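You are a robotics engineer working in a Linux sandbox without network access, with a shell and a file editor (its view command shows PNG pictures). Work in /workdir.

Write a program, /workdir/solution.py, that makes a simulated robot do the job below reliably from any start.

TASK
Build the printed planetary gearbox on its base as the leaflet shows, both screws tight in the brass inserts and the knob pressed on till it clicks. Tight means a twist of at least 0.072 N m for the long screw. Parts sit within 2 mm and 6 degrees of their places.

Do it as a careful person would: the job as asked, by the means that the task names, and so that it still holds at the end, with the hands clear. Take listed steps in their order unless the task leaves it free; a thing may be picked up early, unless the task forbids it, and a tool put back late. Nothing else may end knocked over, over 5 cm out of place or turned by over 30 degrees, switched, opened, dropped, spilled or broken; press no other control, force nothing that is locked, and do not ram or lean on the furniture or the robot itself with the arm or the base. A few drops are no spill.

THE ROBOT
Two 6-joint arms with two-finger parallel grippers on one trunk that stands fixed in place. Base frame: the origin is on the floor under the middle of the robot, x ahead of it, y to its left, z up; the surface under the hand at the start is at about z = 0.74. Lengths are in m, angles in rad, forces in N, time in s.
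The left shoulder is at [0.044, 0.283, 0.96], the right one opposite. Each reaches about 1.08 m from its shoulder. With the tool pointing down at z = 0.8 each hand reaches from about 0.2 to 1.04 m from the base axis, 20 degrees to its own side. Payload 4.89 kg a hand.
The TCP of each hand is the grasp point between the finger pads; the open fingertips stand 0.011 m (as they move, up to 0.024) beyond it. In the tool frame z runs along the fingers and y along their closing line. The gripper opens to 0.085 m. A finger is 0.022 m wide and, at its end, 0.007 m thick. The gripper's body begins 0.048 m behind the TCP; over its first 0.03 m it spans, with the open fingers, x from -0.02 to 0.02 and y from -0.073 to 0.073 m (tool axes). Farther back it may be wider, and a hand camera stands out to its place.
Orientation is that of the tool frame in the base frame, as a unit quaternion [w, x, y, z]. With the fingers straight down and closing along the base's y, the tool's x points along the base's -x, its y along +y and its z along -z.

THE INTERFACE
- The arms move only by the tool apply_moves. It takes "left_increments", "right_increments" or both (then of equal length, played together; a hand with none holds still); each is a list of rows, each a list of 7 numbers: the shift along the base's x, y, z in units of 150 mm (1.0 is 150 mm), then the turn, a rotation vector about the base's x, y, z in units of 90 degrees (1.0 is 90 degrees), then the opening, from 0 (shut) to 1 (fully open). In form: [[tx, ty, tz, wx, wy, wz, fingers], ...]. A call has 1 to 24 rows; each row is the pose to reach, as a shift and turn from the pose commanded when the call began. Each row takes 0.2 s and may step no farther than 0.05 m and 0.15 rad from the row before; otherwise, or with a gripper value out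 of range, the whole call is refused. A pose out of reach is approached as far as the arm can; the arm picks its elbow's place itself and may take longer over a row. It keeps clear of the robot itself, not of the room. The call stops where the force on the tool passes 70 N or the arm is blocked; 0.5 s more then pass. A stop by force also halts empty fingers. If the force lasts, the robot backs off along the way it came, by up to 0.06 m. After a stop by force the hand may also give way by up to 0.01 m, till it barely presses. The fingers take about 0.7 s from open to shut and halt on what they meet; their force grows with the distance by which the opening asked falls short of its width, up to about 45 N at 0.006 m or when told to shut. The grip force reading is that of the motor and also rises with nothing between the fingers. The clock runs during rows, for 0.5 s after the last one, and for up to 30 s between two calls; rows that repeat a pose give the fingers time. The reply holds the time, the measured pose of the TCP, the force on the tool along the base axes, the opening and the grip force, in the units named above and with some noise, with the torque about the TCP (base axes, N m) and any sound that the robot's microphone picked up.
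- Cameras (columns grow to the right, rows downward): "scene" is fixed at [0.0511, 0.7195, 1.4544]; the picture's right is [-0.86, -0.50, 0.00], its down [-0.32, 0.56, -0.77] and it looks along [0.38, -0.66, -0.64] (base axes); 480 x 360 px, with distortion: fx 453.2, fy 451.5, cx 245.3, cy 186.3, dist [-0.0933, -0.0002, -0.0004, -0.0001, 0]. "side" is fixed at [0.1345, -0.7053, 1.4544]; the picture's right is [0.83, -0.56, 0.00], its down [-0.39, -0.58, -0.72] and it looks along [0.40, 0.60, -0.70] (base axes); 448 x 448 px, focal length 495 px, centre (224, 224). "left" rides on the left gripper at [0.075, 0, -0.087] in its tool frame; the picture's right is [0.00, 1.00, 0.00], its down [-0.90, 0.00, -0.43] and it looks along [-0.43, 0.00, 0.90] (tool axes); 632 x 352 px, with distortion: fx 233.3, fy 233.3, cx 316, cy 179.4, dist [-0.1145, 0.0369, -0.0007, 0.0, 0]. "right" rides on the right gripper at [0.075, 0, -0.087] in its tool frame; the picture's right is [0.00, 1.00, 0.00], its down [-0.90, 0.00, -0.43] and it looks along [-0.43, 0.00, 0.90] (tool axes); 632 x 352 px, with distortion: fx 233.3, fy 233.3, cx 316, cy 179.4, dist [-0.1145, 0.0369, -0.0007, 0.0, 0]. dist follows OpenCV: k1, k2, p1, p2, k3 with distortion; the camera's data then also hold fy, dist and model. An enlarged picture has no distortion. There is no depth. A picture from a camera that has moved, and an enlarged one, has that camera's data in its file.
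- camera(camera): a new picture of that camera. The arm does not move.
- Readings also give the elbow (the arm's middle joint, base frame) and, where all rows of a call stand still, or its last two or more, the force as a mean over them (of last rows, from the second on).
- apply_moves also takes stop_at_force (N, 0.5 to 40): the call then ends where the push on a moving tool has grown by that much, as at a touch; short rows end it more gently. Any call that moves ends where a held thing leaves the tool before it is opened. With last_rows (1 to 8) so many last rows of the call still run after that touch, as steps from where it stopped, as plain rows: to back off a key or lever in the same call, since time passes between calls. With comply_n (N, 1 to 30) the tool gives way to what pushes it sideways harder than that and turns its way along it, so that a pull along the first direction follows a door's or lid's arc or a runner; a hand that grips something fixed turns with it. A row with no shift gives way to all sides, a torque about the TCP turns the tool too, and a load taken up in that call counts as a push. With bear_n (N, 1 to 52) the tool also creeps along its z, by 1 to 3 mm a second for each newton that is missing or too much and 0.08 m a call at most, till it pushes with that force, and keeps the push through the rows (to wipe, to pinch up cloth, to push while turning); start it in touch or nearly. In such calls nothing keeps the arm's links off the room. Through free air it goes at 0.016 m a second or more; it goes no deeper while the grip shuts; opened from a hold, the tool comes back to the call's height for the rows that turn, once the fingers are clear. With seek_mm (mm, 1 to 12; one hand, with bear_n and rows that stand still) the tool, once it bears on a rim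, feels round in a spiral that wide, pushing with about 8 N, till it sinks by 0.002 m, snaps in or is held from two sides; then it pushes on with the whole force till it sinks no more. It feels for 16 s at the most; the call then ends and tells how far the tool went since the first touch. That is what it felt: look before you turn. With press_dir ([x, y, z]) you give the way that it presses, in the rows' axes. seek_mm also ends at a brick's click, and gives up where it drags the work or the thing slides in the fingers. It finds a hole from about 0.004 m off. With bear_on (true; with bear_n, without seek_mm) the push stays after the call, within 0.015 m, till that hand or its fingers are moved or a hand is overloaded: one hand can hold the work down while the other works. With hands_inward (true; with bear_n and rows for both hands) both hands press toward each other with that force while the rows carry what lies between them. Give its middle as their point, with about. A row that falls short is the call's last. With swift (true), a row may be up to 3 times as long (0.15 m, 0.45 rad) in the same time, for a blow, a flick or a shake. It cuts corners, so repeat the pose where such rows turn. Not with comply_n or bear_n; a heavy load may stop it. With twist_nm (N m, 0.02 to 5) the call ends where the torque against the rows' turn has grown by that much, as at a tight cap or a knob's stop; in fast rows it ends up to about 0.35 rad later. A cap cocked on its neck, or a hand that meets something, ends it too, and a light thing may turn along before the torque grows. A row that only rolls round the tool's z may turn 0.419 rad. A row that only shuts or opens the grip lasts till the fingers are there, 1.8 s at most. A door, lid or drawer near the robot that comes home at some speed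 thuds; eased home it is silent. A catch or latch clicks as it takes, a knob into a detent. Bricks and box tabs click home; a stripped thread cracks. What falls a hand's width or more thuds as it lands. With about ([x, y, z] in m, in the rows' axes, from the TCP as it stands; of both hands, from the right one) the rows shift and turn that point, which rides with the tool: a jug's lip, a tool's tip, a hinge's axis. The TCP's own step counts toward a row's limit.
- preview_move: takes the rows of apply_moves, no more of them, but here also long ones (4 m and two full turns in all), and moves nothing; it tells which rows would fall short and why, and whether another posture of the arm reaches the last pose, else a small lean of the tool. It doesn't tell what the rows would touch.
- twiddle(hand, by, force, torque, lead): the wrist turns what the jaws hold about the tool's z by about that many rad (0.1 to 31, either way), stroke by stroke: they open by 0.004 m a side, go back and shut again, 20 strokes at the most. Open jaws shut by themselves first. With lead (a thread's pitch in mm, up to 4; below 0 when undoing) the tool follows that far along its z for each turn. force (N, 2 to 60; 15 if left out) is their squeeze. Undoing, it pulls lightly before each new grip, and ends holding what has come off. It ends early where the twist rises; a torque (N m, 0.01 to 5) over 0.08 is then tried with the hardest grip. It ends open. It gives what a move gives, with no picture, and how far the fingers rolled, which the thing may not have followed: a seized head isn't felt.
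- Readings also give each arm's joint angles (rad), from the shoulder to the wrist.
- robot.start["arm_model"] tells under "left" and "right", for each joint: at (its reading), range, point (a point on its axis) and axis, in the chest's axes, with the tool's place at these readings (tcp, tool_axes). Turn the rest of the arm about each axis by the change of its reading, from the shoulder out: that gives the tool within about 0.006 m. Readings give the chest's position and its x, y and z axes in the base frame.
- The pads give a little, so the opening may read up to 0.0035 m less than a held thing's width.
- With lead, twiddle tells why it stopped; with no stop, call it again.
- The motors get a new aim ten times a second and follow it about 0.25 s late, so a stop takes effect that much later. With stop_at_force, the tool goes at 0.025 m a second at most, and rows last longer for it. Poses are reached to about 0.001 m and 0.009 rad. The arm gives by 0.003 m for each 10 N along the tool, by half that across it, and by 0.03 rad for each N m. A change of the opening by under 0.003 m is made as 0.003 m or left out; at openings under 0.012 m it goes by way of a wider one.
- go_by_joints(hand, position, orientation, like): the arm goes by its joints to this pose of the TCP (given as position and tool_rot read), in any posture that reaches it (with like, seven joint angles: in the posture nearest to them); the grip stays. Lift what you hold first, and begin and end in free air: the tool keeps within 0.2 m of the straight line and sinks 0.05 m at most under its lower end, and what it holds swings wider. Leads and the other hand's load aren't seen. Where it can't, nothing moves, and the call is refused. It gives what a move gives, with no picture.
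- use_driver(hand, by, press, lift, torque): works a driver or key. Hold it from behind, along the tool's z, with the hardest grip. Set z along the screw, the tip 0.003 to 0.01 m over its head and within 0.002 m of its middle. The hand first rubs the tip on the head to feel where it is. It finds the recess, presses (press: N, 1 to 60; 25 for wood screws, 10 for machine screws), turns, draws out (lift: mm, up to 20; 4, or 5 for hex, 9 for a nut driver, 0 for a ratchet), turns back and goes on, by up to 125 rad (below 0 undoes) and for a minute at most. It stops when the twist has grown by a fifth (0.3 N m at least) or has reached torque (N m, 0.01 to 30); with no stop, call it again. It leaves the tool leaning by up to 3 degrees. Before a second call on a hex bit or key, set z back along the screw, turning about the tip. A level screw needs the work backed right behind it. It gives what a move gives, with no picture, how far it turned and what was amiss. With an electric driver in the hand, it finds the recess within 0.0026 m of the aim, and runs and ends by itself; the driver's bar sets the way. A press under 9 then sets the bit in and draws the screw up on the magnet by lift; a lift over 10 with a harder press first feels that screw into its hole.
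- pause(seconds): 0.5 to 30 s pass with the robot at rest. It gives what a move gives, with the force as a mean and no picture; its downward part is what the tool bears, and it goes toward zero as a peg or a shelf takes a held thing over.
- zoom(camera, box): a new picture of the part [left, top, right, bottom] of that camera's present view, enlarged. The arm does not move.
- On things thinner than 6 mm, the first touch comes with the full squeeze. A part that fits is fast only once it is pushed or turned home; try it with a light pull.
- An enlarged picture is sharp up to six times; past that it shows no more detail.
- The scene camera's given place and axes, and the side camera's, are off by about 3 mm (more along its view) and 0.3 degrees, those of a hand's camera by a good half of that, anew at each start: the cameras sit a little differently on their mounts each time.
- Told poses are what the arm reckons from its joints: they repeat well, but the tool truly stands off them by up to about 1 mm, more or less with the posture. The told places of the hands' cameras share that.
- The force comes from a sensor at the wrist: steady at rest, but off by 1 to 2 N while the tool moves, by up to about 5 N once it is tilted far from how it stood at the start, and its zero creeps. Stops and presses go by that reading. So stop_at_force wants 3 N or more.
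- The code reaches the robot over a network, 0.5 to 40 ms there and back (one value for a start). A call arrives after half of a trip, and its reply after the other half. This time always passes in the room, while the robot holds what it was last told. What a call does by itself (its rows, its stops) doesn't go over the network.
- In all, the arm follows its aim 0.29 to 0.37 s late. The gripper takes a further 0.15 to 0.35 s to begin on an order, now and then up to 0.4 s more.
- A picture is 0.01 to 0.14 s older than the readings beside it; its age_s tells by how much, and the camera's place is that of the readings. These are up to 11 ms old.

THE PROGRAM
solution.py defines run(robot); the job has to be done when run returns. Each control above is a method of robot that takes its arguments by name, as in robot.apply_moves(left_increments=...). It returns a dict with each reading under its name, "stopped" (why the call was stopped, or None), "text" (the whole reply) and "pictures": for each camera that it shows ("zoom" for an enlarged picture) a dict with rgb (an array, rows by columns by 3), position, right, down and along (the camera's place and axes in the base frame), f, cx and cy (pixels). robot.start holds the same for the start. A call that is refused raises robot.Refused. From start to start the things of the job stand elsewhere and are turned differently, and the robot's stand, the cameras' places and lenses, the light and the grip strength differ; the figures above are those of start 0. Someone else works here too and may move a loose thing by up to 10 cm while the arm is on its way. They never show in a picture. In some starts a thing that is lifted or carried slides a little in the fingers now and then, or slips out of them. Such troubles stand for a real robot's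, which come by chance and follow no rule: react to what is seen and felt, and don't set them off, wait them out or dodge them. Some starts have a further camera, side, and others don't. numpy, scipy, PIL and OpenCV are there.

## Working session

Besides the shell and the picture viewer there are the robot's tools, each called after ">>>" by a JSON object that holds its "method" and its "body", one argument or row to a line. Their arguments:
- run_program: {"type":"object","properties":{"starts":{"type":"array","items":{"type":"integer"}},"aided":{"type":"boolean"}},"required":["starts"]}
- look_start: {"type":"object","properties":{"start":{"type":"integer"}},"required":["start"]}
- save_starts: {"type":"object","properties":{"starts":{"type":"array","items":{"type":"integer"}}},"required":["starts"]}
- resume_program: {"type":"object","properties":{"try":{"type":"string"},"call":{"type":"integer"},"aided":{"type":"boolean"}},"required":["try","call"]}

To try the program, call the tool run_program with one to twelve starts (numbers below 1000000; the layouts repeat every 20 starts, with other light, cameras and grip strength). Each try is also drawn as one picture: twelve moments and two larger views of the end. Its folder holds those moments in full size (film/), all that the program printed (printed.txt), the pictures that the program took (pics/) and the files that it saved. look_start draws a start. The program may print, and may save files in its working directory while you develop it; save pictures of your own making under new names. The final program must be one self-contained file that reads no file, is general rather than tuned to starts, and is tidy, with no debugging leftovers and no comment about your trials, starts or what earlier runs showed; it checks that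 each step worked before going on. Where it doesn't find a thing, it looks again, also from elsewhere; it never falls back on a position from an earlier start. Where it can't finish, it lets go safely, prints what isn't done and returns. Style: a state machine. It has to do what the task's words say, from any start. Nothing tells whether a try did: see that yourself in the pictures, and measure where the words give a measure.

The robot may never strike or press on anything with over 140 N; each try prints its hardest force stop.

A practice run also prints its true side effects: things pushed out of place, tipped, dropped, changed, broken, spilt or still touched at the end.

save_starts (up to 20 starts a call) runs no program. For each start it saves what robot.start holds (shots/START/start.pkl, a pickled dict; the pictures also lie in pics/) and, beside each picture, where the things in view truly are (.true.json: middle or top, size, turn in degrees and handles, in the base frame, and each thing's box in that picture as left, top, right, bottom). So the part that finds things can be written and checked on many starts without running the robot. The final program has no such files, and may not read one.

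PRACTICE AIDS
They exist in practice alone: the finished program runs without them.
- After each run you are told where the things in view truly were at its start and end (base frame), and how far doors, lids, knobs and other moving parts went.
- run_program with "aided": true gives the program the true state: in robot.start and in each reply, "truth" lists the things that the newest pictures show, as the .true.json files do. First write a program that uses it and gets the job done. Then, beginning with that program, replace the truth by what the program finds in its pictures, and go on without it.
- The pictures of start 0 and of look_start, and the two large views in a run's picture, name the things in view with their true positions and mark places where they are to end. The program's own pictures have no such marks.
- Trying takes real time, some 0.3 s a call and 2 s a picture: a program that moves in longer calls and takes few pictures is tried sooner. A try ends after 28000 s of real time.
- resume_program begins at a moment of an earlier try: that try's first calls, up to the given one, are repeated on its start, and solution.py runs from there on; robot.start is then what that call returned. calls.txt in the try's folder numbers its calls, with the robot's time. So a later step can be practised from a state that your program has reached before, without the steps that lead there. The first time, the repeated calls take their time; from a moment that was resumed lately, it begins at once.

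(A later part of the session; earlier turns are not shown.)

```bash
cd /workdir && cat src/d_view.py src/e_survey.py
```

```text
# ---------------------------------------------------------------- measuring in pictures

WOBBLE = 0.15 * MM


def sample(image, pixels):
    """The image at these places, NaN outside it."""
    flat = pixels.reshape(-1, 2).astype(np.float32)
    padded = np.vstack([flat, np.zeros((-len(flat) % 512, 2), np.float32)]).reshape(-1, 512, 2)
    values = cv2.remap(image, padded, None, cv2.INTER_LINEAR, borderValue=(np.nan,) * 4)
    return values.reshape(-1, *image.shape[2:])[:len(flat)].reshape(pixels.shape[:-1] + image.shape[2:])


def contrast(inside, outside, look, level):
    difference = (inside - outside) / (level[..., None] + 15)
    plain = np.sqrt((difference ** 2).mean(-1))
    return np.nan_to_num(np.where(look.any(-1), (difference * look).sum(-1), plain))


def camera_pose(picture):
    axes = np.column_stack([picture["right"], picture["down"], picture["along"]])
    return pose(picture["position"], Rotation.from_matrix(axes).as_matrix())


class View:
    """An enlarged picture with the place of its camera and the blinds: shapes that block the sight."""

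    def __init__(self, picture, mount, blinds=()):
        self.told = camera_pose(picture)
        self.told_focal = picture["f"]
        self.centre = np.array([picture["cx"], picture["cy"]]) - 0.5
        self.rgb = np.asarray(picture["rgb"])
        self.blinds = list(blinds)
        self.softened = {}
        self.correct(mount)

    def correct(self, mount):
        """Applies the camera's true seat on the hand: shift, turn and change of focal length."""
        self.camera = self.told @ pose(mount[:3], turn(mount[3:6]))
        self.eye = self.camera[:3, 3]
        self.focal = self.told_focal * (1 + mount[6])

    def image(self, blur=0.8):
        blur = max(round(blur * 2) / 2, 0.8)
        if blur not in self.softened:
            self.softened = {blur: cv2.GaussianBlur(self.rgb.astype(np.float32), (0, 0), blur)}
        return self.softened[blur]

    def edginess(self):
        tones = np.log(self.image() + 12)
        slopes = [cv2.Sobel(tones, -1, *order, scale=0.25) for order in ((1, 0), (0, 1))]
        return np.hypot(*slopes).max(-1)

    def project(self, points):
        local = (points - self.eye) @ self.camera[:3, :3]
        return local[..., :2] / np.maximum(local[..., 2:], 0.01) * self.focal + self.centre

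    def scale(self, point):
        """Pixels to the metre at a point."""
        return self.focal / max((point - self.eye) @ self.camera[:3, 2], 0.01)

    def shows(self, points, margin=3):
        pixels = self.project(points)
        inside = ((pixels > margin) & (pixels < np.array(self.rgb.shape[1::-1]) - margin)).all(-1)
        for shape, place in self.blinds:
            back = inverse(place)
            inside &= ~shape.hides(carry(back, points), carry(back, self.eye))
        return inside

    def edges(self, shape, place):
        """The shape's edges in sight: own points, outward directions in the picture, looks."""
        rows = shape.edges(carry(inverse(place), self.eye))
        rows = rows[self.shows(carry(place, rows[:, :3]))]
        pixels, along, out = (self.project(carry(place, rows[:, :3] + 1e-4 * step))
                              for step in (0, rows[:, 3:6], rows[:, 6:9]))
        normals = unit(along - pixels)[:, ::-1] * (1, -1)
        normals *= np.sign(((out - pixels) * normals).sum(1) + 1e-12)[:, None]
        return rows[:, :3], normals, rows[:, 9:]

    def match(self, shape, place, reach, wobble=0):
        """Looks for each edge within reach (pixels): own points, normals, pixels, weights."""
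        points, normals, looks = self.edges(shape, place)
        if len(points) == 0:
            return points, normals, normals, np.zeros(0)
        pixels = self.project(carry(place, points)) + wobble
        steps = np.arange(-np.ceil(reach) - 1.5, np.ceil(reach) + 1.6, 0.5)
        profile = sample(self.image(), pixels[:, None] + normals[:, None] * steps[:, None])
        level = np.nan_to_num(profile).mean((1, 2))[:, None]
        strength = contrast(profile[:, :-4], profile[:, 4:], looks[:, None], level)
        before, peak, after, steps = strength[:, :-2], strength[:, 1:-1], strength[:, 2:], steps[3:-3]
        merit = np.sqrt(np.maximum(peak, 0)) * ((peak >= before) & (peak > after))
        merit *= np.exp(-(steps / reach) ** 2 / 2)
        best = np.arange(len(points)), merit.argmax(1)
        before, peak, after = before[best], peak[best], after[best]
        offset = steps[best[1]] + (before - after) / np.minimum(4 * (before - 2 * peak + after), -1e-6)
        weights = np.clip((peak - 0.025) / 0.05, 0, 1) * (merit[best] > 0)
        return points, normals, pixels + normals * np.clip(offset, -reach, reach)[:, None], weights


def scan(shape, views, places, offsets, step):
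    """How well the edges show for each of the places, shifted by each of the offsets."""
    scores = np.full((len(views), len(places), len(offsets)), np.nan)
    for i, view in enumerate(views):
        gap = max(0.7 * step * view.scale(places[0][:3, 3]), 1.0)
        image = view.image(0.6 * gap)
        for j, place in enumerate(places):
            points, normals, looks = view.edges(shape, place)
            if len(points) < 12:
                continue
            pixels = view.project(carry(place, points) + offsets[:, None])
            inside, outside = sample(image, pixels - gap * normals), sample(image, pixels + gap * normals)
            strength = contrast(inside, outside, looks, (inside + outside).mean(-1) / 2)
            scores[i, j] = np.tanh(strength / 0.2).mean(1)
    return np.nansum(scores, 0) / np.maximum(np.isfinite(scores).sum(0), 1)


def grid(reach, step):
    line = np.arange(-round(reach / step), round(reach / step) + 1) * step
    return np.array([(x, y, 0) for x in line for y in line if np.hypot(x, y) <= reach + step / 2])


def best_of(shape, views, places, offsets, step, count=1):
    """The best shift for each of the best places."""
    scores = scan(shape, views, places, offsets, step)
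    return [pose(offsets[scores[j].argmax()]) @ places[j] for j in np.argsort(-scores.max(1))[:count]]


def fit(shape, views, place, doubt, reach=1.5 * MM, pivot=(0, 0, 0)):
    """Moves the shape onto its edges. Returns its pose and the share of edges that agree.

    doubt says how far (three shifts of the pivot, three turns) it may lie from the given pose.
    Each picture may be shifted a little too, as the camera's place is not told exactly.
    """
    prior, scales = place, np.array([view.scale(place[:3, 3]) for view in views])
    stiffness = 1 / np.r_[np.maximum(doubt, 1e-7), np.repeat(WOBBLE * scales, 2)] ** 2
    wobbles = np.zeros((len(views), 2))
    for fraction in (1, 0.6, 0.35, 0.2, 0.1, 0):
        reaches = np.maximum(fraction * reach * scales, 1.8)
        matches = [view.match(shape, place, r, wobble) for view, r, wobble in zip(views, reaches, wobbles)]
        for _ in range(4):
            centre, agree = carry(place, pivot), []
            away = np.r_[centre - carry(prior, pivot), turn_vector(place @ inverse(prior)), wobbles.ravel()]
            normal, pull = np.diag(stiffness), stiffness * away
            for i, (view, (points, normals, pixels, weights)) in enumerate(zip(views, matches)):
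                world = carry(place, points)
                seen = view.project(world)
                errors = ((seen + wobbles[i] - pixels) * normals).sum(1)
                slopes = np.column_stack([((view.project(world + axis) - seen) * normals).sum(1) / 1e-5
                                          for axis in np.eye(3) * 1e-5])
                slopes = np.hstack([slopes, np.cross(world - centre, slopes), np.kron(np.eye(len(views))[i], normals)])
                agree.append(weights * (np.abs(errors) < np.clip(0.15 * MM * scales[i], 0.6, 1.5)))
                weights = weights / (1 + (errors / (0.3 * reaches[i])) ** 2) ** 2
                normal += slopes.T @ (slopes * weights[:, None])
                pull = pull + slopes.T @ (errors * weights)
            change = -np.linalg.solve(normal, pull)
            place = pose(centre + change[:3], turn(change[3:6])) @ pose(-centre) @ place
            wobbles += change[6:].reshape(-1, 2)
    agree = np.concatenate(agree)
    return place, agree.sum() / max(len(agree), 20)


def doubts(level=0.0, height=0.0, tilt=0.0, yaw=0.0):
    return np.array([level * MM, level * MM, height * MM, tilt, tilt, yaw])


def locate(kind, views, place, doubt, reach=6 * MM, shape=None):
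    """Searches around a pose, then fits. Returns the pose and the share of edges that agree."""
    shape = shape or kind.shape
    span = min(kind.period / 2, 2 * doubt[5])
    places = [place @ spin(angle) for angle in np.linspace(-span, span, 1 + 2 * int(span / 0.07))]
    step = max(reach / 8, 0.6 * MM)
    starts = [place] + best_of(shape, views, places, grid(reach, step), step, 2)
    return max((fit(shape, views, start, doubt, 1.5 * step, pivot=kind.middle) for start in starts),
               key=lambda result: result[1])


def rest_poses(kind, tilt, ground, point, pivot):
    """The poses in which a thing may lie, tilted so (degrees) on a ground (mm), with its pivot over a point."""
    step = np.clip(6 * MM / kind.size, 0.06, 0.35)
    headings = np.arange(0, 2 * np.pi, step) if tilt % 180 else [0]
    spins = np.arange(0, kind.period - 1e-6, 0.5 if tilt % 180 else min(step, 0.15)) if kind.period else [0]
    if tilt == 90 and kind.period == np.pi / 2:
        spins = [0]
    places = [shift(*point[:2]) @ spin(heading) @ lean(np.radians(tilt)) @ spin(angle) @ pose(-pivot)
              for heading in headings for angle in spins]
    return [shift(z=TABLE + ground * MM - carry(place, kind.hull)[:, 2].min()) @ place for place in places]


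def rummage(kind, views, point, grounds):
    """Finds a thing that lies near a point in whatever way. Returns its pose and the share of edges that agree."""
    centre, starts = UP * kind.height / 2, []
    reach = np.clip(0.35 * kind.size, 12 * MM, 22 * MM)
    for tilt, ground in {*kind.rests, *itertools.product((0, *kind.falls), grounds)}:
        places = rest_poses(kind, tilt, ground, point, centre)
        starts += best_of(kind.shape, views, places, grid(reach, reach / 7), reach / 7, 2)
    starts = [best_of(kind.shape, views, [start], grid(5 * MM, MM), MM)[0] for start in starts]
    scores = scan(kind.shape, views, starts, np.zeros((1, 3)), MM)[:, 0]
    fits = [fit(kind.shape, views, starts[i], doubts(5, 5, 0.2, 0.2), 3 * MM, centre) for i in np.argsort(-scores)[:8]]
    place = max(fits, key=lambda result: result[1])[0]
    return fit(kind.shape, views, place, doubts(5, 5, 0.2, 0.2), 1.5 * MM, centre)


def to_tooth(kind, views, place):
    """A gear's pose, turned so that its x axis runs through a tooth."""
    angle = np.radians(np.arange(0, 360, 0.5))
    ridges = []
    for view, (radius, drop) in itertools.product(views, ((6.5, 0), (7, 0.05), (7.5, 0.2), (8, 0.5))):
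        circle = np.column_stack([radius * np.cos(angle), radius * np.sin(angle), 0 * angle + kind.teeth - drop])
        points = carry(place, circle * MM)
        light = np.log(sample(view.image(), view.project(points))[:, :2].mean(1) + 8)
        light[~view.shows(points)] = np.nan
        ridge = np.tanh((light - np.maximum(np.roll(light, 9), np.roll(light, -9))) / 0.2)
        ridges.append(np.maximum(np.nan_to_num(ridge), 0).reshape(12, 60))
    ridge = np.vstack(ridges).mean(0)
    phase = np.angle((np.maximum(ridge - ridge.mean(), 0) * np.exp(12j * angle[:60])).sum()) / 12
    return place @ spin(phase)


def calibrate(views, shape, place):
    """Finds the camera's true seat on the hand from views of the gearbox. Returns it with the gearbox's pose."""
    spread = np.r_[np.repeat([1.5, 2, 3, 10, 50], [3, 3, 1, 2, 1]) * MM, np.full(3 * len(views), WOBBLE)]

    def unpack(values):
        for view in views:
            view.correct(values[:7])
        return shift(*values[7:9]) @ place @ spin(values[9])

    def errors(values):
        base, rows = unpack(values), [0.5 * values / spread]
        for view, wobble, (points, normals, pixels, weights) in zip(views, values[10:].reshape(-1, 3), matches):
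            rows.append(((view.project(carry(base, points) + wobble) - pixels) * normals).sum(1) * weights)
        return np.concatenate(rows)

    values = np.zeros(len(spread))
    for _ in range(2):
        base = unpack(values)
        matches = [view.match(shape, locate(BASE, [view], base, doubts(5, 5, 0.01, 0.03), shape=shape)[0], 1.8)
                   for view in views]
        values = least_squares(errors, values, loss="soft_l1", f_scale=0.5, x_scale=1e-3).x
    return values[:7], unpack(values)


# ---------------------------------------------------------------- finding things on the table

# Ranges of brightness, red against green and blue against green, as logarithms against the table's.
COLOURS = {
    "table": ((-1.2, 0.7), (-0.10, 0.09), (-0.12, 0.09)),
    "yellow": ((-0.8, 1), (0.1, 0.5), (-2, -0.42)),
    "wood": ((-0.3, 1.2), (0.15, 0.6), (-0.6, -0.05)),
    "orange": ((-1, 1), (0.5, 1.2), (-1.2, -0.2)),
    "red": ((-1.5, 1), (0.5, 2), (-0.18, 0.35)),
    "teal": ((-1.2, 1), (-1.2, -0.17), (0, 0.35)),
    "blue": ((-1.2, 1), (-1.2, -0.05), (0.45, 2)),
    "grey": ((-0.7, 0.6), (0.03, 0.33), (0.06, 0.35)),
    "pale": ((-0.4, 1.5), (0.06, 0.3), (0, 0.3)),
    "dim": ((-4, -0.15), (-0.1, 0.45), (-0.15, 0.5)),
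    "black": ((-4, -0.6), (-0.15, 0.45), (-0.05, 0.5)),
}
AREA = np.array([[0.10, -0.70], [0.90, 0.65]])


def area_points(cell, height):
    x, y = np.meshgrid(*(np.arange(low, high, cell) for low, high in AREA.T), indexing="ij")
    return np.dstack([x, y, np.full_like(x, height)])


def ring_kernel(inner, outer, cell):
    line = np.arange(-int(outer / cell), int(outer / cell) + 1) * cell
    radius = np.hypot(*np.meshgrid(line, line))
    kernel = ((radius >= inner) & (radius <= outer)).astype(np.float32)
    return kernel / kernel.sum()


class Survey:
    """A set of pictures of the table from above."""

    CELL = 1.5 * MM

    def __init__(self, views):
        self.views = views
        bare = area_points(0.01, TABLE)[15:45, 40:100]
        pixels = np.vstack([sample(view.image(), view.project(bare)).reshape(-1, 3) for view in views])
        table = np.nanmedian(pixels, axis=0)
        self.colours = []
        for view in views:
            red, green, blue = np.log((view.image() + 4) / (table + 4)).transpose(2, 0, 1)
            tones = np.dstack([(red + green + blue) / 3, red - green, blue - green])
            masks = {name: cv2.inRange(tones, *np.array(ranges, float).T) > 0
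                     for name, ranges in COLOURS.items()}
            self.colours.append(dict(masks, light=tones[..., 0].copy(), all=np.ones(red.shape, bool)))

    def colour(self, index, name, pixels):
        return sample(self.colours[index][name].astype(np.float32), pixels)

    def nearest(self, point, count=3):
        views = [view for view in self.views if view.shows(point[None], 12)[0]]
        return sorted(views, key=lambda view: np.linalg.norm(view.eye - point))[:count]

    def peaks(self, maps, points, count, least, spacing):
        """The strongest places of maps over the table, one map for each picture. Two must show a place."""
        strength = np.sort(maps, axis=0)[-2:].mean(0)
        peaks, least = [], max(least, 0.3 * strength.max())
        while len(peaks) < count and strength.max() > least:
            row, column = np.unravel_index(strength.argmax(), strength.shape)
            peaks.append((points[row, column], strength.max()))
            cv2.circle(strength, (int(column), int(row)), int(spacing / self.CELL), 0, -1)
        return peaks

    def spots(self, kind, count):
        """The places that look most like the kind's mark."""
        height, rings = kind.mark[:2]
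        points = area_points(self.CELL, TABLE + height * MM)
        marks = []
        for index, view in enumerate(self.views):
            pixels, mark = view.project(points), 0
            for name, inner, outer, weight in rings:
                seen = self.colour(index, name, pixels)
                kernel = ring_kernel(inner * MM, outer * MM, self.CELL)
                mark = mark + weight * cv2.filter2D(np.nan_to_num(seen), -1, kernel)
            marks.append(np.where(np.isnan(seen), 0, mark))
        return self.peaks(marks, points, count, 0.12, max(12 * MM, kind.width / 2))

    def changes(self, earlier, kind, known, count):
        """The places that show edges which the earlier survey lacks, away from the places known to differ."""
        points = area_points(self.CELL, TABLE + 6 * MM)
        maps = []
        for views in zip(self.views, earlier.views):
            new, old = (sample(view.edginess(), view.project(points)) for view in views)
            gain = np.nan_to_num(new - 1.3 * cv2.dilate(np.nan_to_num(old, nan=9), np.ones((3, 3))))
            gain = np.clip(gain, 0, 0.25) * ~known(points)
            maps.append(cv2.GaussianBlur(gain, (0, 0), max(kind.size / 4, 6 * MM) / self.CELL))
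        return self.peaks(maps, points, count, 0.002, max(15 * MM, kind.size / 2))

    def measure(self, kind, poses, reach=4.5 * MM):
        """The pose near one of these that suits the pictures best, and the share of edges that agree."""
        views = self.nearest(carry(poses[0], UP * kind.height))
        if not views:
            return poses[0], 0.0
        doubt = doubts(5, 2, 0.2 if tilt_of(poses[0]) > 0.1 else 0, 0.2 if kind.period else 0)
        starts = best_of(kind.shape, views, poses, grid(reach, 1.5 * MM), 1.5 * MM, 2)
        return max((fit(kind.shape, views, start, doubt, 2.5 * MM, pivot=kind.middle) for start in starts),
                   key=lambda result: result[1])

    def find(self, kind, count=1):
        """The likeliest poses of things of a kind as they are laid out, the best first."""
        pivot = np.r_[kind.mark[2], 0] * MM if len(kind.mark) > 2 else kind.middle
        found = []
        for spot, mark in self.spots(kind, count + (11 if kind is BASE else 4)):
            best, merit = None, -1.0
            for tilt, ground in kind.rests:
                if not (tilt and merit > 0.45):
                    place, share = self.measure(kind, rest_poses(kind, tilt, ground, spot, pivot))
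                    if share > merit:
                        best, merit = place, share
            found.append((best, merit + 0.4 * min(mark, 1)))
        kept = []
        for place, merit in sorted(found, key=lambda result: -result[1]):
            if merit > 0.25 and all(apart(place, other) > 12 * MM for other in kept):
                kept.append(place)
        return kept[:count]
```

```bash
cd /workdir && cat src/f_hand.py src/g_room.py src/h_steps.py
```

```text
# ---------------------------------------------------------------- the hands

DOWN = pose(rotation=np.diag([-1.0, 1.0, -1.0]))
FULL_WIDTH = 0.085
GIVE = 0.3 * MM   # for each newton along the tool


class Trouble(Exception):
    """Something did not go as planned."""


def tip_length(width):
    """How far the fingertips stand beyond the TCP at this opening."""
    return np.sqrt(0.0575 ** 2 - (width / 2 - 0.0055) ** 2) - 0.033


def pointing_down(position, yaw=0.0):
    return pose(position) @ spin(yaw) @ DOWN


def finger_shape(width):
    """The fingers as they block the camera's sight, in the tool's frame."""
    half, tip = width / 2 / MM, tip_length(width) / MM
    shape = Shape()
    for side in (-1, 1):
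        shape.box(11.5, 4.2, tip - 38, tip + 0.5, (0, side * (half + 3.5)))
        shape.box(9, 4, tip - 38, tip - 5, (0, side * (half + 10)))
        shape.box(18, 16, tip - 70, tip - 37, (0, side * (half + 14)))
    return shape


def hand_points(width):
    """Points on the hand's surface in the tool's frame, each with the relative margin it needs."""
    half, tip = width / 2, tip_length(width)
    rows = [(x, half + y, tip, 1) for x in np.linspace(-0.011, 0.011, 6) for y in (0, 0.0035, 0.007)]
    rows += [(x, half + 0.013, tip - 0.006, 1) for x in np.linspace(-0.008, 0.008, 5)]
    rows += [(x, half + y, tip - 0.02, 1) for x in (-0.011, 0, 0.011) for y in (0, 0.007, 0.014)]
    rows += [(x, half + y, tip - 0.04, 1.5) for x in (-0.016, 0, 0.016) for y in (0, 0.012, 0.025)]
    rows += [(x, y, -0.048, 2) for x in (-0.02, 0, 0.02) for y in (0.01, 0.035)]
    rows += [(x, 0.07, -0.07 + 0.45 * width, 2) for x in (-0.013, 0.013)]
    rows += [(x, y, -0.074, 2) for x in (-0.062, -0.04, 0.065, 0.085) for y in (0.005, 0.023)]
    rows += [(0.102, y, -0.088, 2) for y in (0.005, 0.023)]
    rows += [(0.04 * np.cos(a), 0.04 * np.sin(a), z, 2) for a in (0.3, 1.1, 2.0, 2.8) for z in (-0.095, -0.19)]
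    rows = np.array(rows)
    return np.vstack([rows, rows * (1, -1, 1, 1)])


class Hand:
    """One arm with its gripper and its camera."""

    def __init__(self, robot, name):
        self.robot, self.name = robot, name
        self.side = 1 if name == "left" else -1
        self.load = self.grasp = None   # the thing that is held, and its pose in the tool's frame
        self.heard = ""
        self.read(robot.start)
        self.aim, self.opening = self.tool, FULL_WIDTH
        self.shoulder = np.add(robot.start["chest position"], robot.start["arm_model"][name]["point"][0])
        self.lens = robot.start["pictures"][name]
        self.seat = inverse(self.tool) @ camera_pose(self.lens)
        self.mount = np.zeros(7)

    @property
    def held(self):
        return self.tool @ self.grasp

    def read(self, reply):
        w, x, y, z = reply[self.name + "_tool_rot"]
        self.tool = pose(reply[self.name + "_position"], Rotation.from_quat([x, y, z, w]).as_matrix())
        self.width = reply[self.name + "_width"]
        self.force = np.array(reply.get(self.name + "_mean force", reply[self.name + "_force"]))
        self.heard += str(reply.get("heard") or "")
        if self.load and (self.width < self.opening + 1.5 * MM or "held thing" in (reply.get("stopped") or "")):
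            self.load.place, self.load.lost = self.held, True
            self.load = self.grasp = None
            self.aim = self.tool
            raise Trouble("it slipped out of the fingers")

    def heading(self, tool):
        """The tool's yaw, counted so that it runs through the wrist's range without a jump."""
        middle = -0.5 * self.side
        return middle + wrap(yaw_of(tool @ DOWN) - middle)

    def wrist(self, tool):
        """For a tool pose: the arm's pan, the direction across its plane and its first wrist joint."""
        centre = carry(tool, -0.242 * UP)
        x, y, _ = centre - self.shoulder
        pan = np.arctan2(y, x) + self.side * np.arcsin(min(0.134 / np.hypot(x, y), 1))
        across = np.array([-np.sin(pan), np.cos(pan), 0])
        return pan, across, centre - 0.1 * unit(np.cross(tool[:3, 2], across))

    def reaches(self, tool):
        """Whether the arm gets to a pose, clear of the trunk and of the other arm in its parking place."""
        _, across, joint = self.wrist(tool)
        out, up = (joint - self.shoulder) @ np.cross(across, UP), joint[2] - self.shoulder[2]
        roll = np.arccos(np.clip(-tool[:3, 0] @ unit(np.cross(tool[:3, 2], across)), -1, 1))
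        x, y, _ = carry(tool, [(0, 0, 0), (0, 0, -0.242)]).T
        return (0.155 < np.hypot(out, up) < 0.805 and out > 0.06 and abs(tool[:3, 2] @ across) < 0.85 and roll < 2.7
                and x.min() > 0.19 and (-self.side * y < 0.21 + np.maximum(x - 0.3, 0)).all())

    def body(self, tool, width):
        """Points on the hand and on the wrist's housings for a tool pose, with their relative margins."""
        rows = hand_points(width)
        _, across, joint = self.wrist(tool)
        housing = [(*(joint + self.side * s * across + r * np.cross(across, UP) - 0.043 * UP), 2)
                   for s in np.linspace(-0.03, 0.17, 7) for r in (-0.025, 0.025)]
        return np.vstack([np.column_stack([carry(tool, rows[:, :3]), rows[:, 3]]), housing])

    def line(self, start, goal, step=0.04):
        """Poses from one tool pose to another, at most a step apart."""
        yaws = np.array([self.heading(start), self.heading(goal)])
        leans = np.array([swing(-start[:3, 2]), swing(-goal[:3, 2])])
        places = np.array([start[:3, 3], goal[:3, 3]])
        angle = abs(yaws[1] - yaws[0]) + np.linalg.norm(leans[1] - leans[0])
        count = max(1, int(np.ceil(max(np.linalg.norm(places[1] - places[0]) / step, angle / 0.135))))
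        return [pose(mix @ places, turn(mix @ leans)) @ spin(mix @ yaws) @ DOWN
                for mix in np.linspace((1, 0), (0, 1), count + 1)[1:]]

    def play(self, poses, **options):
        """Moves the tool through the poses. Returns whether it got through without a stop."""
        for first in range(0, len(poses), 24):
            batch = poses[first:first + 24]
            rows = [[*((p[:3, 3] - self.aim[:3, 3]) / 0.15), *(turn_vector(p @ inverse(self.aim)) / (np.pi / 2)),
                     self.opening / FULL_WIDTH] for p in batch]
            reply = self.robot.apply_moves(**{self.name + "_increments": np.array(rows).tolist()}, **options)
            self.read(reply)
            self.aim = batch[-1]
            if reply["stopped"]:
                self.aim = min(batch, key=lambda p: np.linalg.norm(p - self.tool))
                self.aim = shift(z=(self.tool - self.aim)[2, 3]) @ self.aim
                return False
        return True

    def go(self, *goals, step=0.04, **options):
        """Moves along straight lines through the goals and comes to rest. Returns whether it got there."""
        poses = [self.aim]
        for goal in goals:
            poses += self.line(poses[-1], goal, step)
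        arrived = self.play(poses[1:] + poses[-1:] * 2, **options)
        error = self.tool - self.aim
        if np.linalg.norm(self.force) < 2.5 and (np.linalg.norm(error[:3, 3]) > 1.5 * MM
                                                 or np.linalg.norm(error[:3, :3]) > 0.025):
            self.aim = self.tool
        return arrived and np.linalg.norm(error[:3, 3]) < 12 * MM

    def rise(self, height, step=0.02):
        return self.go(shift(z=height) @ self.aim, step=step)

    def bear(self, force, rows=8, **options):
        """Lets the tool creep down until it pushes with the force."""
        self.play([self.aim] * rows, bear_n=force, press_dir=[0, 0, -1], **options)
        self.aim = shift(z=-GIVE * max(self.force[2], 0)) @ self.tool

    def set_fingers(self, width):
        self.opening = min(width, FULL_WIDTH)
        self.play([self.aim] * 3)

    def settle(self, goal, point, tolerance, tries=6):
        """Nudges the tool until a point of its frame stands, seen from above, where the goal has it."""
        wanted = carry(goal, point)
        for attempt in range(tries):
            error = wanted - carry(self.tool, point)
            if np.hypot(*error[:2]) < tolerance * (1 + attempt / 6) or error[2] < -1.8 * MM:
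                return
            aim = pose(0.7 * error) @ self.aim
            self.play([shift(z=2 * MM) @ aim, aim, aim, aim])

    def look(self, point, span, blinds=()):
        """An enlarged picture around a point that is about the span high there."""
        lens, (rows, columns) = self.lens, self.lens["rgb"].shape[:2]
        x, y, depth = carry(inverse(self.tool @ self.seat), point)
        square = (x * x + y * y) / depth ** 2
        focal = lens["f"] * (1 + np.dot(lens.get("dist", (0, 0))[:2], (square, square ** 2)))
        zoom = np.clip(rows * depth / (span * lens["f"]), 1.3, 6)
        half = np.array([columns, rows]) / zoom / 2
        middle = np.clip(np.array([x, y]) / depth * focal + (lens["cx"], lens["cy"]), half, (columns, rows) - half)
        picture = self.robot.zoom(camera=self.name, box=[*(middle - half).tolist(), *(middle + half).tolist()])
        blinds = [(finger_shape(self.width), self.tool), *blinds]
        return View(picture["pictures"]["zoom"], self.mount, blinds)

    def look_past(self, point, span):
        """An enlarged picture of something beyond the thing that is held."""
        return self.look(point, span, [(self.load.kind.shape, self.held)] if self.load else [])


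# ---------------------------------------------------------------- keeping clear

class Thing:
    def __init__(self, kind, place):
        self.kind, self.place = kind, place
        self.lost = False

    @property
    def middle(self):
        return carry(self.place, self.kind.middle)

    @property
    def centre(self):
        return carry(self.place, UP * self.kind.height / 2)

    @property
    def top(self):
        return carry(self.place, UP * self.kind.height)

    @property
    def blind(self):
        return self.kind.shape, self.place


class Room:
    """Heights over the table: of the known things, and a cautious guess for whatever else is seen."""

    CELL = 1 * MM
    RADII = np.repeat([0, 1, 2, 3, 4.5, 6, 8, 10], 10) * MM
    STENCIL = RADII[:, None] * np.array([(np.cos(a), np.sin(a)) for a in np.arange(80) * 0.64])

    def __init__(self, survey, things):
        points = area_points(self.CELL, TABLE)
        bare = np.zeros(points.shape[:2], np.uint8)
        for index, view in enumerate(survey.views):
            bare |= np.nan_to_num(survey.colour(index, "table", view.project(points))) > 0.5
        bare = cv2.morphologyEx(bare, cv2.MORPH_OPEN, np.ones((5, 5)))
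        _, labels, stats, _ = cv2.connectedComponentsWithStats(bare)
        self.bare = (labels == 1 + stats[1:, cv2.CC_STAT_AREA].argmax()).astype(np.uint8)
        top = np.vstack(cv2.findContours(self.bare, cv2.RETR_EXTERNAL, cv2.CHAIN_APPROX_SIMPLE)[0])[:, 0]
        table = np.zeros_like(bare)
        cv2.fillConvexPoly(table, cv2.convexHull(np.vstack([top, top + (0, len(bare))]).astype(np.int32)), 1)
        self.other = np.zeros(bare.shape, np.float32)
        known = cv2.dilate(self.heights(things), np.ones((13, 13))) > 0
        inside = cv2.distanceTransform(table & (1 - bare) & ~known, cv2.DIST_L2, 3) * self.CELL
        self.other = np.where(inside > 2 * MM, TABLE + np.minimum(3 * inside, 0.26), 0).astype(np.float32)

    def heights(self, things, known_only=False):
        heights = self.other * (not known_only)
        for thing in things:
            for hull in thing.kind.shape.hulls():
                points = carry(thing.place, hull)
                cells = np.round((points[:, :2] - AREA[0]) / self.CELL).astype(np.int32)
                low = np.maximum(cells.min(0), 0)
                patch = heights[low[0]:max(cells[:, 0].max() + 1, 0), low[1]:max(cells[:, 1].max() + 1, 0)]
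                if patch.size:
                    solid = np.zeros(patch.shape, np.float32)
                    cv2.fillConvexPoly(solid, cv2.convexHull((cells - low)[:, ::-1].copy()), points[:, 2].max())
                    np.maximum(patch, solid, out=patch)
        return heights

    def cells(self, points):
        cells = np.round((points[..., :2] - AREA[0]) / self.CELL).astype(int)
        return tuple(np.moveaxis(np.clip(cells, 0, np.array(self.other.shape) - 1), -1, 0))

    def free_spot(self, heights, near):
        """A point on the bare table, far from everything on it and close to the given one."""
        points = area_points(self.CELL, TABLE)
        room = cv2.distanceTransform(self.bare & (heights < TABLE), cv2.DIST_L2, 3) * self.CELL
        merit = np.minimum(room, 0.07) - 0.1 * np.linalg.norm(points[..., :2] - near, axis=-1)
        return points[np.unravel_index(merit.argmax(), merit.shape)]

    def clearance(self, heights, rows):
        """How far (to 12 mm) the points could shift sideways without touching; below 0 if they touch."""
        margin = rows[:, 3:]
        spots = rows[:, None, :2] + self.STENCIL * margin[..., None]
        ground = np.maximum(heights[self.cells(spots)], TABLE)
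        hits = ground > rows[:, 2:3] - (margin - 1) * 6 * MM
        if hits[:, 0].any():
            return -hits[:, 0].sum() * MM
        return self.RADII[hits.any(0)].min() if hits.any() else 12 * MM


# ---------------------------------------------------------------- the leaflet

class Step:
    """One part to build in. Heights are in mm.

    seat: how high its lower end stands over the table when it is home
    entry: how far above its seat it may first touch
    slack: how far above its seat it is in far enough to be let go
    spot: where it stands on the base, or the number of a carrier's pin
    twist: how far (rad) it may be turned to and fro to make it go in
    press: the force (N) that pushes it home
    """

    def __init__(self, name, kind, seat, entry, slack, spot=(0, 0), twist=0.0, press=0.0):
        self.name, self.kind, self.spot, self.twist, self.press = name, kind, spot, twist, press
        self.seat, self.entry, self.slack = seat * MM, entry * MM, slack * MM


def planets(stage, seat):
    return [Step(f"planet {pin + 1} of stage {stage}", PLANET, seat, 11, 6, pin) for pin in range(3)]


STEPS = [
    Step("the bearing in the base", BEARING, 26, 4, 2.9, press=15),
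    Step("the output carrier", OUTPUT_CARRIER, 17, 16, 5),
    *planets(1, 41),
    *(Step(f"dowel {n + 1}", DOWEL, 10, 20, 11, spot) for n, spot in enumerate(DOWEL_HOLES)),
    Step("the lower ring", RING, 30, 58, 5, twist=0.02),
    Step("the middle carrier", MIDDLE_CARRIER, 41, 12, 6, twist=0.25),
    *planets(2, 62),
    Step("the upper ring", RING, 54, 34, 5, twist=0.02),
    Step("the sun gear", SUN, 62, 12, 6, twist=0.25),
    Step("the cover", COVER, 78, 26, 2, twist=0.02),
    Step("the bearing in the cover", BEARING, 82, 22, 2.9, press=15),
    *(Step(f"screw {n + 1}", SCREW, 29, 57, 20, spot) for n, spot in enumerate(INSERTS)),
    Step("the screws tightened and the driver back in its block", DRIVER, 0, 64, 10),
    Step("the knob", KNOB, 93, 11, 6, press=38),
]
```

```bash
cd /workdir && cat src/i_bench.py
```

```text
# ---------------------------------------------------------------- the workbench

SURVEY_STATIONS = [(x, y) for x, way in ((0.575, 1), (0.335, -1)) for y in (-0.48, -0.25, 0.0, 0.2)[::way]]
CARRIERS = (OUTPUT_CARRIER, MIDDLE_CARRIER)


class Bench:
    """What is known about the table, how it is found out, and the ways of the hands over it."""

    def __init__(self, robot):
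        self.robot = robot
        self.left, self.right = Hand(robot, "left"), Hand(robot, "right")
        self.hand = self.left
        self.base = self.room = self.first_survey = None
        self.fixtures = {}   # the rack, the board and the driver's block
        self.loose = []      # the driver, and the parts that wait to be built in
        self.built = []      # parts that are home

    def things(self):
        return [self.base, *self.fixtures.values(), *self.loose, *self.built]

    def last(self, *kinds):
        return next(thing for thing in reversed(self.built) if thing.kind in kinds)

    def heights(self, without=None):
        away = (without, self.right.load, self.left.load)
        return self.room.heights([thing for thing in self.things() if thing not in away])

    # ------------------------------------------------------------ getting about

    def is_clear(self, heights, hand, tool):
        rows = hand.body(tool, max(hand.width, hand.opening))
        if hand.load:
            held = carry(tool @ hand.grasp, hand.load.kind.hull)
            rows = np.vstack([rows, np.column_stack([held, np.full(len(held), 3)])])
        return self.room.clearance(heights, rows) >= 8 * MM

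    def travel(self, hand, goal):
        """Takes a hand up, across and down to a pose, as low as is clear of everything."""
        heights, lowest, ways = self.heights(), max(hand.aim[2, 3], goal[2, 3]), []
        for level in [lowest, *np.arange(lowest + 0.02, 1.2, 0.02)]:
            ends = [shift(z=level - end[2, 3]) @ end for end in (hand.aim, goal)]
            line = hand.line(*ends, 0.02)
            if all(self.is_clear(heights, hand, tool) for tool in [ends[0], *line]):
                ways.append(ends)
                if all(map(hand.reaches, line)):
                    ways = [ends]
                    break
        if not hand.go(*(ways[0] if ways else ends), goal, step=0.025 if hand.load else 0.04):
            raise Trouble("the hand did not get to its place")

    def clear_above(self, hand, tool):
        """The pose, raised until the hand is well clear there."""
        heights = self.heights()
        while tool[2, 3] < 1.15 and not self.is_clear(heights, hand, tool):
            tool = shift(z=0.01) @ tool
        return tool

    def look_at(self, point, yaw, span, back=0.075, blinds=()):
        """A picture of a point from above, with the tool that far back from it if the arm gets there."""
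        hand, height = self.hand, max(point[2] + 0.085, 0.86)
        tools = [self.clear_above(hand, pointing_down((*point[:2], height), yaw) @ shift(x, y))
                 for x, y in ((-back, 0), (-0.04, 0.05), (-0.04, -0.05), (0, 0.06), (0, -0.06), (0.04, 0))]
        tools += [self.clear_above(hand, pointing_down((point[0] + x, point[1], height + 0.04))) for x in (0.08, 0.13)]
        costs = [(not hand.reaches(tool), tool[2, 3] + 0.05 * (i > 0) + 0.002 * i) for i, tool in enumerate(tools)]
        self.travel(hand, tools[costs.index(min(costs))])
        return hand.look(point, span, blinds)

    def park(self, hand):
        raised = shift(z=max(1.13 - hand.aim[2, 3], 0)) @ hand.aim
        hand.go(raised, pointing_down((0.35, 0.68 * hand.side, 1.15)))

    def use(self, hand):
        if hand is not self.hand:
            self.park(self.hand)
            self.hand = hand

    # ------------------------------------------------------------ learning the table

    def take_survey(self, aside=0.0):
        self.use(self.right)
        hand, views = self.right, []
        hand.opening = FULL_WIDTH
        hand.rise(1.12 - hand.aim[2, 3], 0.04)
        for x, y in np.add(SURVEY_STATIONS, (0.4 * aside, -aside)):
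            hand.go(pointing_down((x, y, 1.12)))
            views.append(hand.look(np.array([x + 0.006, y, TABLE]), 0.43))
        return Survey(views)

    def find_fixtures(self, survey):
        """Notes where the rack, the driver's block and the board are. What stands on them goes with them."""
        guesses = {RACK: survey.find(RACK)}
        guesses[BLOCK] = [shift(*place[:2, 3], TABLE) @ spin(angle)
                          for place in survey.find(DRIVER) for angle in np.arange(0, np.pi, 0.06)]
        guesses[BOARD] = [shift(*place[:2, 3], TABLE) @ spin(angle) @ shift(62 * MM, side * 28 * MM)
                          for place in survey.find(BEARING) for angle in np.arange(0, 2 * np.pi, 0.05)
                          for side in (-1, 1)]
        for kind, poses in guesses.items():
            known = self.fixtures.get(kind)
            stays = survey.measure(kind, [known.place])[1] if known else -1
            place, share = survey.measure(kind, poses, 3 * MM) if poses else (None, -1)
            if share > stays + 0.1 and known is None:
                self.fixtures[kind] = Thing(kind, place)
            elif share > stays + 0.1 and apart(place, known.place) > 4 * MM:
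                for thing in self.loose:
                    if kind.shape.hides(thing.centre[None] + UP * 0.3, thing.centre - UP * 0.3):
                        thing.place = place @ inverse(known.place) @ thing.place
                known.place = place

    def find_parts(self, survey):
        for kind in (BEARING, *CARRIERS, PLANET, RING, SUN, COVER, KNOB, DRIVER):
            count = sum(step.kind is kind for step in STEPS)
            self.loose += [Thing(kind, place) for place in survey.find(kind, count)]
        self.loose += [Thing(kind, self.fixtures[RACK].place @ shift(x * MM, 0, 6 * MM))
                       for kind, x in zip((DOWEL, DOWEL, SCREW, SCREW), RACK_SLOTS)]

    def calibrate(self, hand):
        """Finds out how a hand's camera truly sits, from views of the bare base."""
        self.use(hand)
        top, views = self.base.top, []
        for yaw, back, height in ((0, -0.075, 0.13), (0, 0.02, 0.09), (0.7, 0, 0.18), (1.4, -0.06, 0.1), (-1, 0, 0.1)):
            self.travel(hand, self.clear_above(hand, pointing_down(top + UP * height, -hand.side * yaw) @ shift(back)))
            views.append(hand.look(top, 0.1))
        mount, place = calibrate(views, BASE.shape, shift(z=TABLE - self.base.place[2, 3]) @ self.base.place)
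        if fit(BASE.shape, views, place, doubts(0.1, 0.1))[1] < 0.5:
            raise Trouble("the base is not where it was")
        hand.mount, self.base.place = mount, place

    def inspect(self, kind, point):
        """Looks closely for a thing that lies near a point. Returns its pose and the share of edges that agree."""
        over = pointing_down((point[0] + 0.075, point[1], 0.9))
        self.use(self.right if self.right.reaches(over) or point[1] < 0 else self.left)
        self.hand.opening = FULL_WIDTH
        heights = self.heights()
        around = heights[self.room.cells(point + grid(kind.size / 2, 4 * MM))]
        levels, counts = np.unique(np.round((np.maximum(around, TABLE) - TABLE) / MM), return_counts=True)
        grounds = [level for level in levels[np.argsort(-counts)[:2]] if level < 110] or [0]
        target = np.r_[point[:2], TABLE + grounds[0] * MM + kind.width / 2]
        views = [self.look_at(target, yaw * self.hand.side, 1.3 * kind.size + 0.05, back)
                 for yaw, back in ((0, 0.075), (-0.6, 0.0), (0.9, 0.01))]
        return rummage(kind, views, target, grounds)

    def hunt(self, part, aside):
        """Finds a part that is not where it was known to be. Returns whether that worked."""
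        kind, found = part.kind, []
        others = [thing for thing in self.things() if thing.kind is kind and thing is not part]

        def is_new(point):
            return all(np.linalg.norm(point[:2] - thing.centre[:2]) > kind.width / 2 + 2 * MM
                       or abs(point[2] - thing.centre[2]) > max(kind.height, 20 * MM) for thing in others)

        def try_at(point):
            place, share = self.inspect(kind, point)
            if share > kind.sure and is_new(carry(place, UP * kind.height / 2)):
                found.append((share, place))
                return share > 0.62
            return False

        def is_known(points):
            return cv2.dilate(self.room.heights([self.base], known_only=True)[self.room.cells(points)],
                              np.ones((9, 9))) > 0

        last_seen = part.centre
        self.loose.remove(part)
        try:
            if try_at(last_seen):
                survey = None
            else:
                survey = self.take_survey(aside)
                self.find_fixtures(survey)
                points = [point for point, _ in survey.changes(self.first_survey, kind, is_known, 6)] * (aside == 0)
                if kind.mark:
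                    points = [carry(place, UP * kind.height / 2) for place in survey.find(kind, 8)][:3] + points
                points = [point for point in points if is_new(point)]
                any(map(try_at, points + [self.base.top]))
        finally:
            self.loose.append(part)
        if found:
            part.place, part.lost = max(found, key=lambda result: result[0])[1], False
        if survey:
            self.room = Room(survey, self.things())
        return bool(found)

    # ------------------------------------------------------------ the gearbox

    def stack_shape(self):
        """The base with those of its parts that cannot turn or shift on it."""
        shape, back = BASE.shape, inverse(self.base.place)
        for thing in self.built:
            offset = carry(back, thing.place[:3, 3])
            if thing.kind in (BEARING, RING, COVER):
                shape = shape.plus(thing.kind.shape, offset * UP)
            elif thing.kind in CARRIERS:
                shape = shape.plus(Shape().cylinder(23, 16, 35), offset * UP)
        return shape

    def stack_top(self):
        return max((thing.top for thing in (self.base, *self.built) if thing.kind in (BASE, RING, COVER)),
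                   key=lambda point: point[2])

    def move_stack(self, place):
        change = place @ inverse(self.base.place)
        for thing in (self.base, *self.built):
            thing.place = change @ thing.place

    def measure_stack(self, hand):
        """Looks at the gearbox and brings its pose up to date. Returns the picture."""
        view = hand.look_past(self.stack_top(), 0.1)
        place, share = locate(BASE, [view], self.base.place, doubts(3, 0.1, 0, 0.02), shape=self.stack_shape())
        if share < BASE.sure:
            self.base.lost = True
            raise Trouble("the gearbox is not where it was")
        self.move_stack(place)
        return view

    def find_stack(self):
        """Looks for the gearbox from high up, all round where it was."""
        hand, shape, views = self.hand, self.stack_shape(), []
        for y in (-0.04, 0.04):
            self.travel(hand, self.clear_above(hand, shift(0.12, y, 0.17) @ pointing_down(self.stack_top())))
            views.append(hand.look(self.stack_top(), 0.36))
        places = [self.base.place @ spin(angle) for angle in np.arange(-1.5, 1.6, 0.1)]
        starts = best_of(shape, views, places, grid(0.12, 4 * MM), 4 * MM, 3)
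        place, share = max((locate(BASE, views, start, doubts(5, 0.1, 0, 0.08), shape=shape) for start in starts),
                           key=lambda result: result[1])
        if share < BASE.sure:
            raise Trouble("the gearbox is not to be seen")
        self.move_stack(place)
        self.base.lost = False
```

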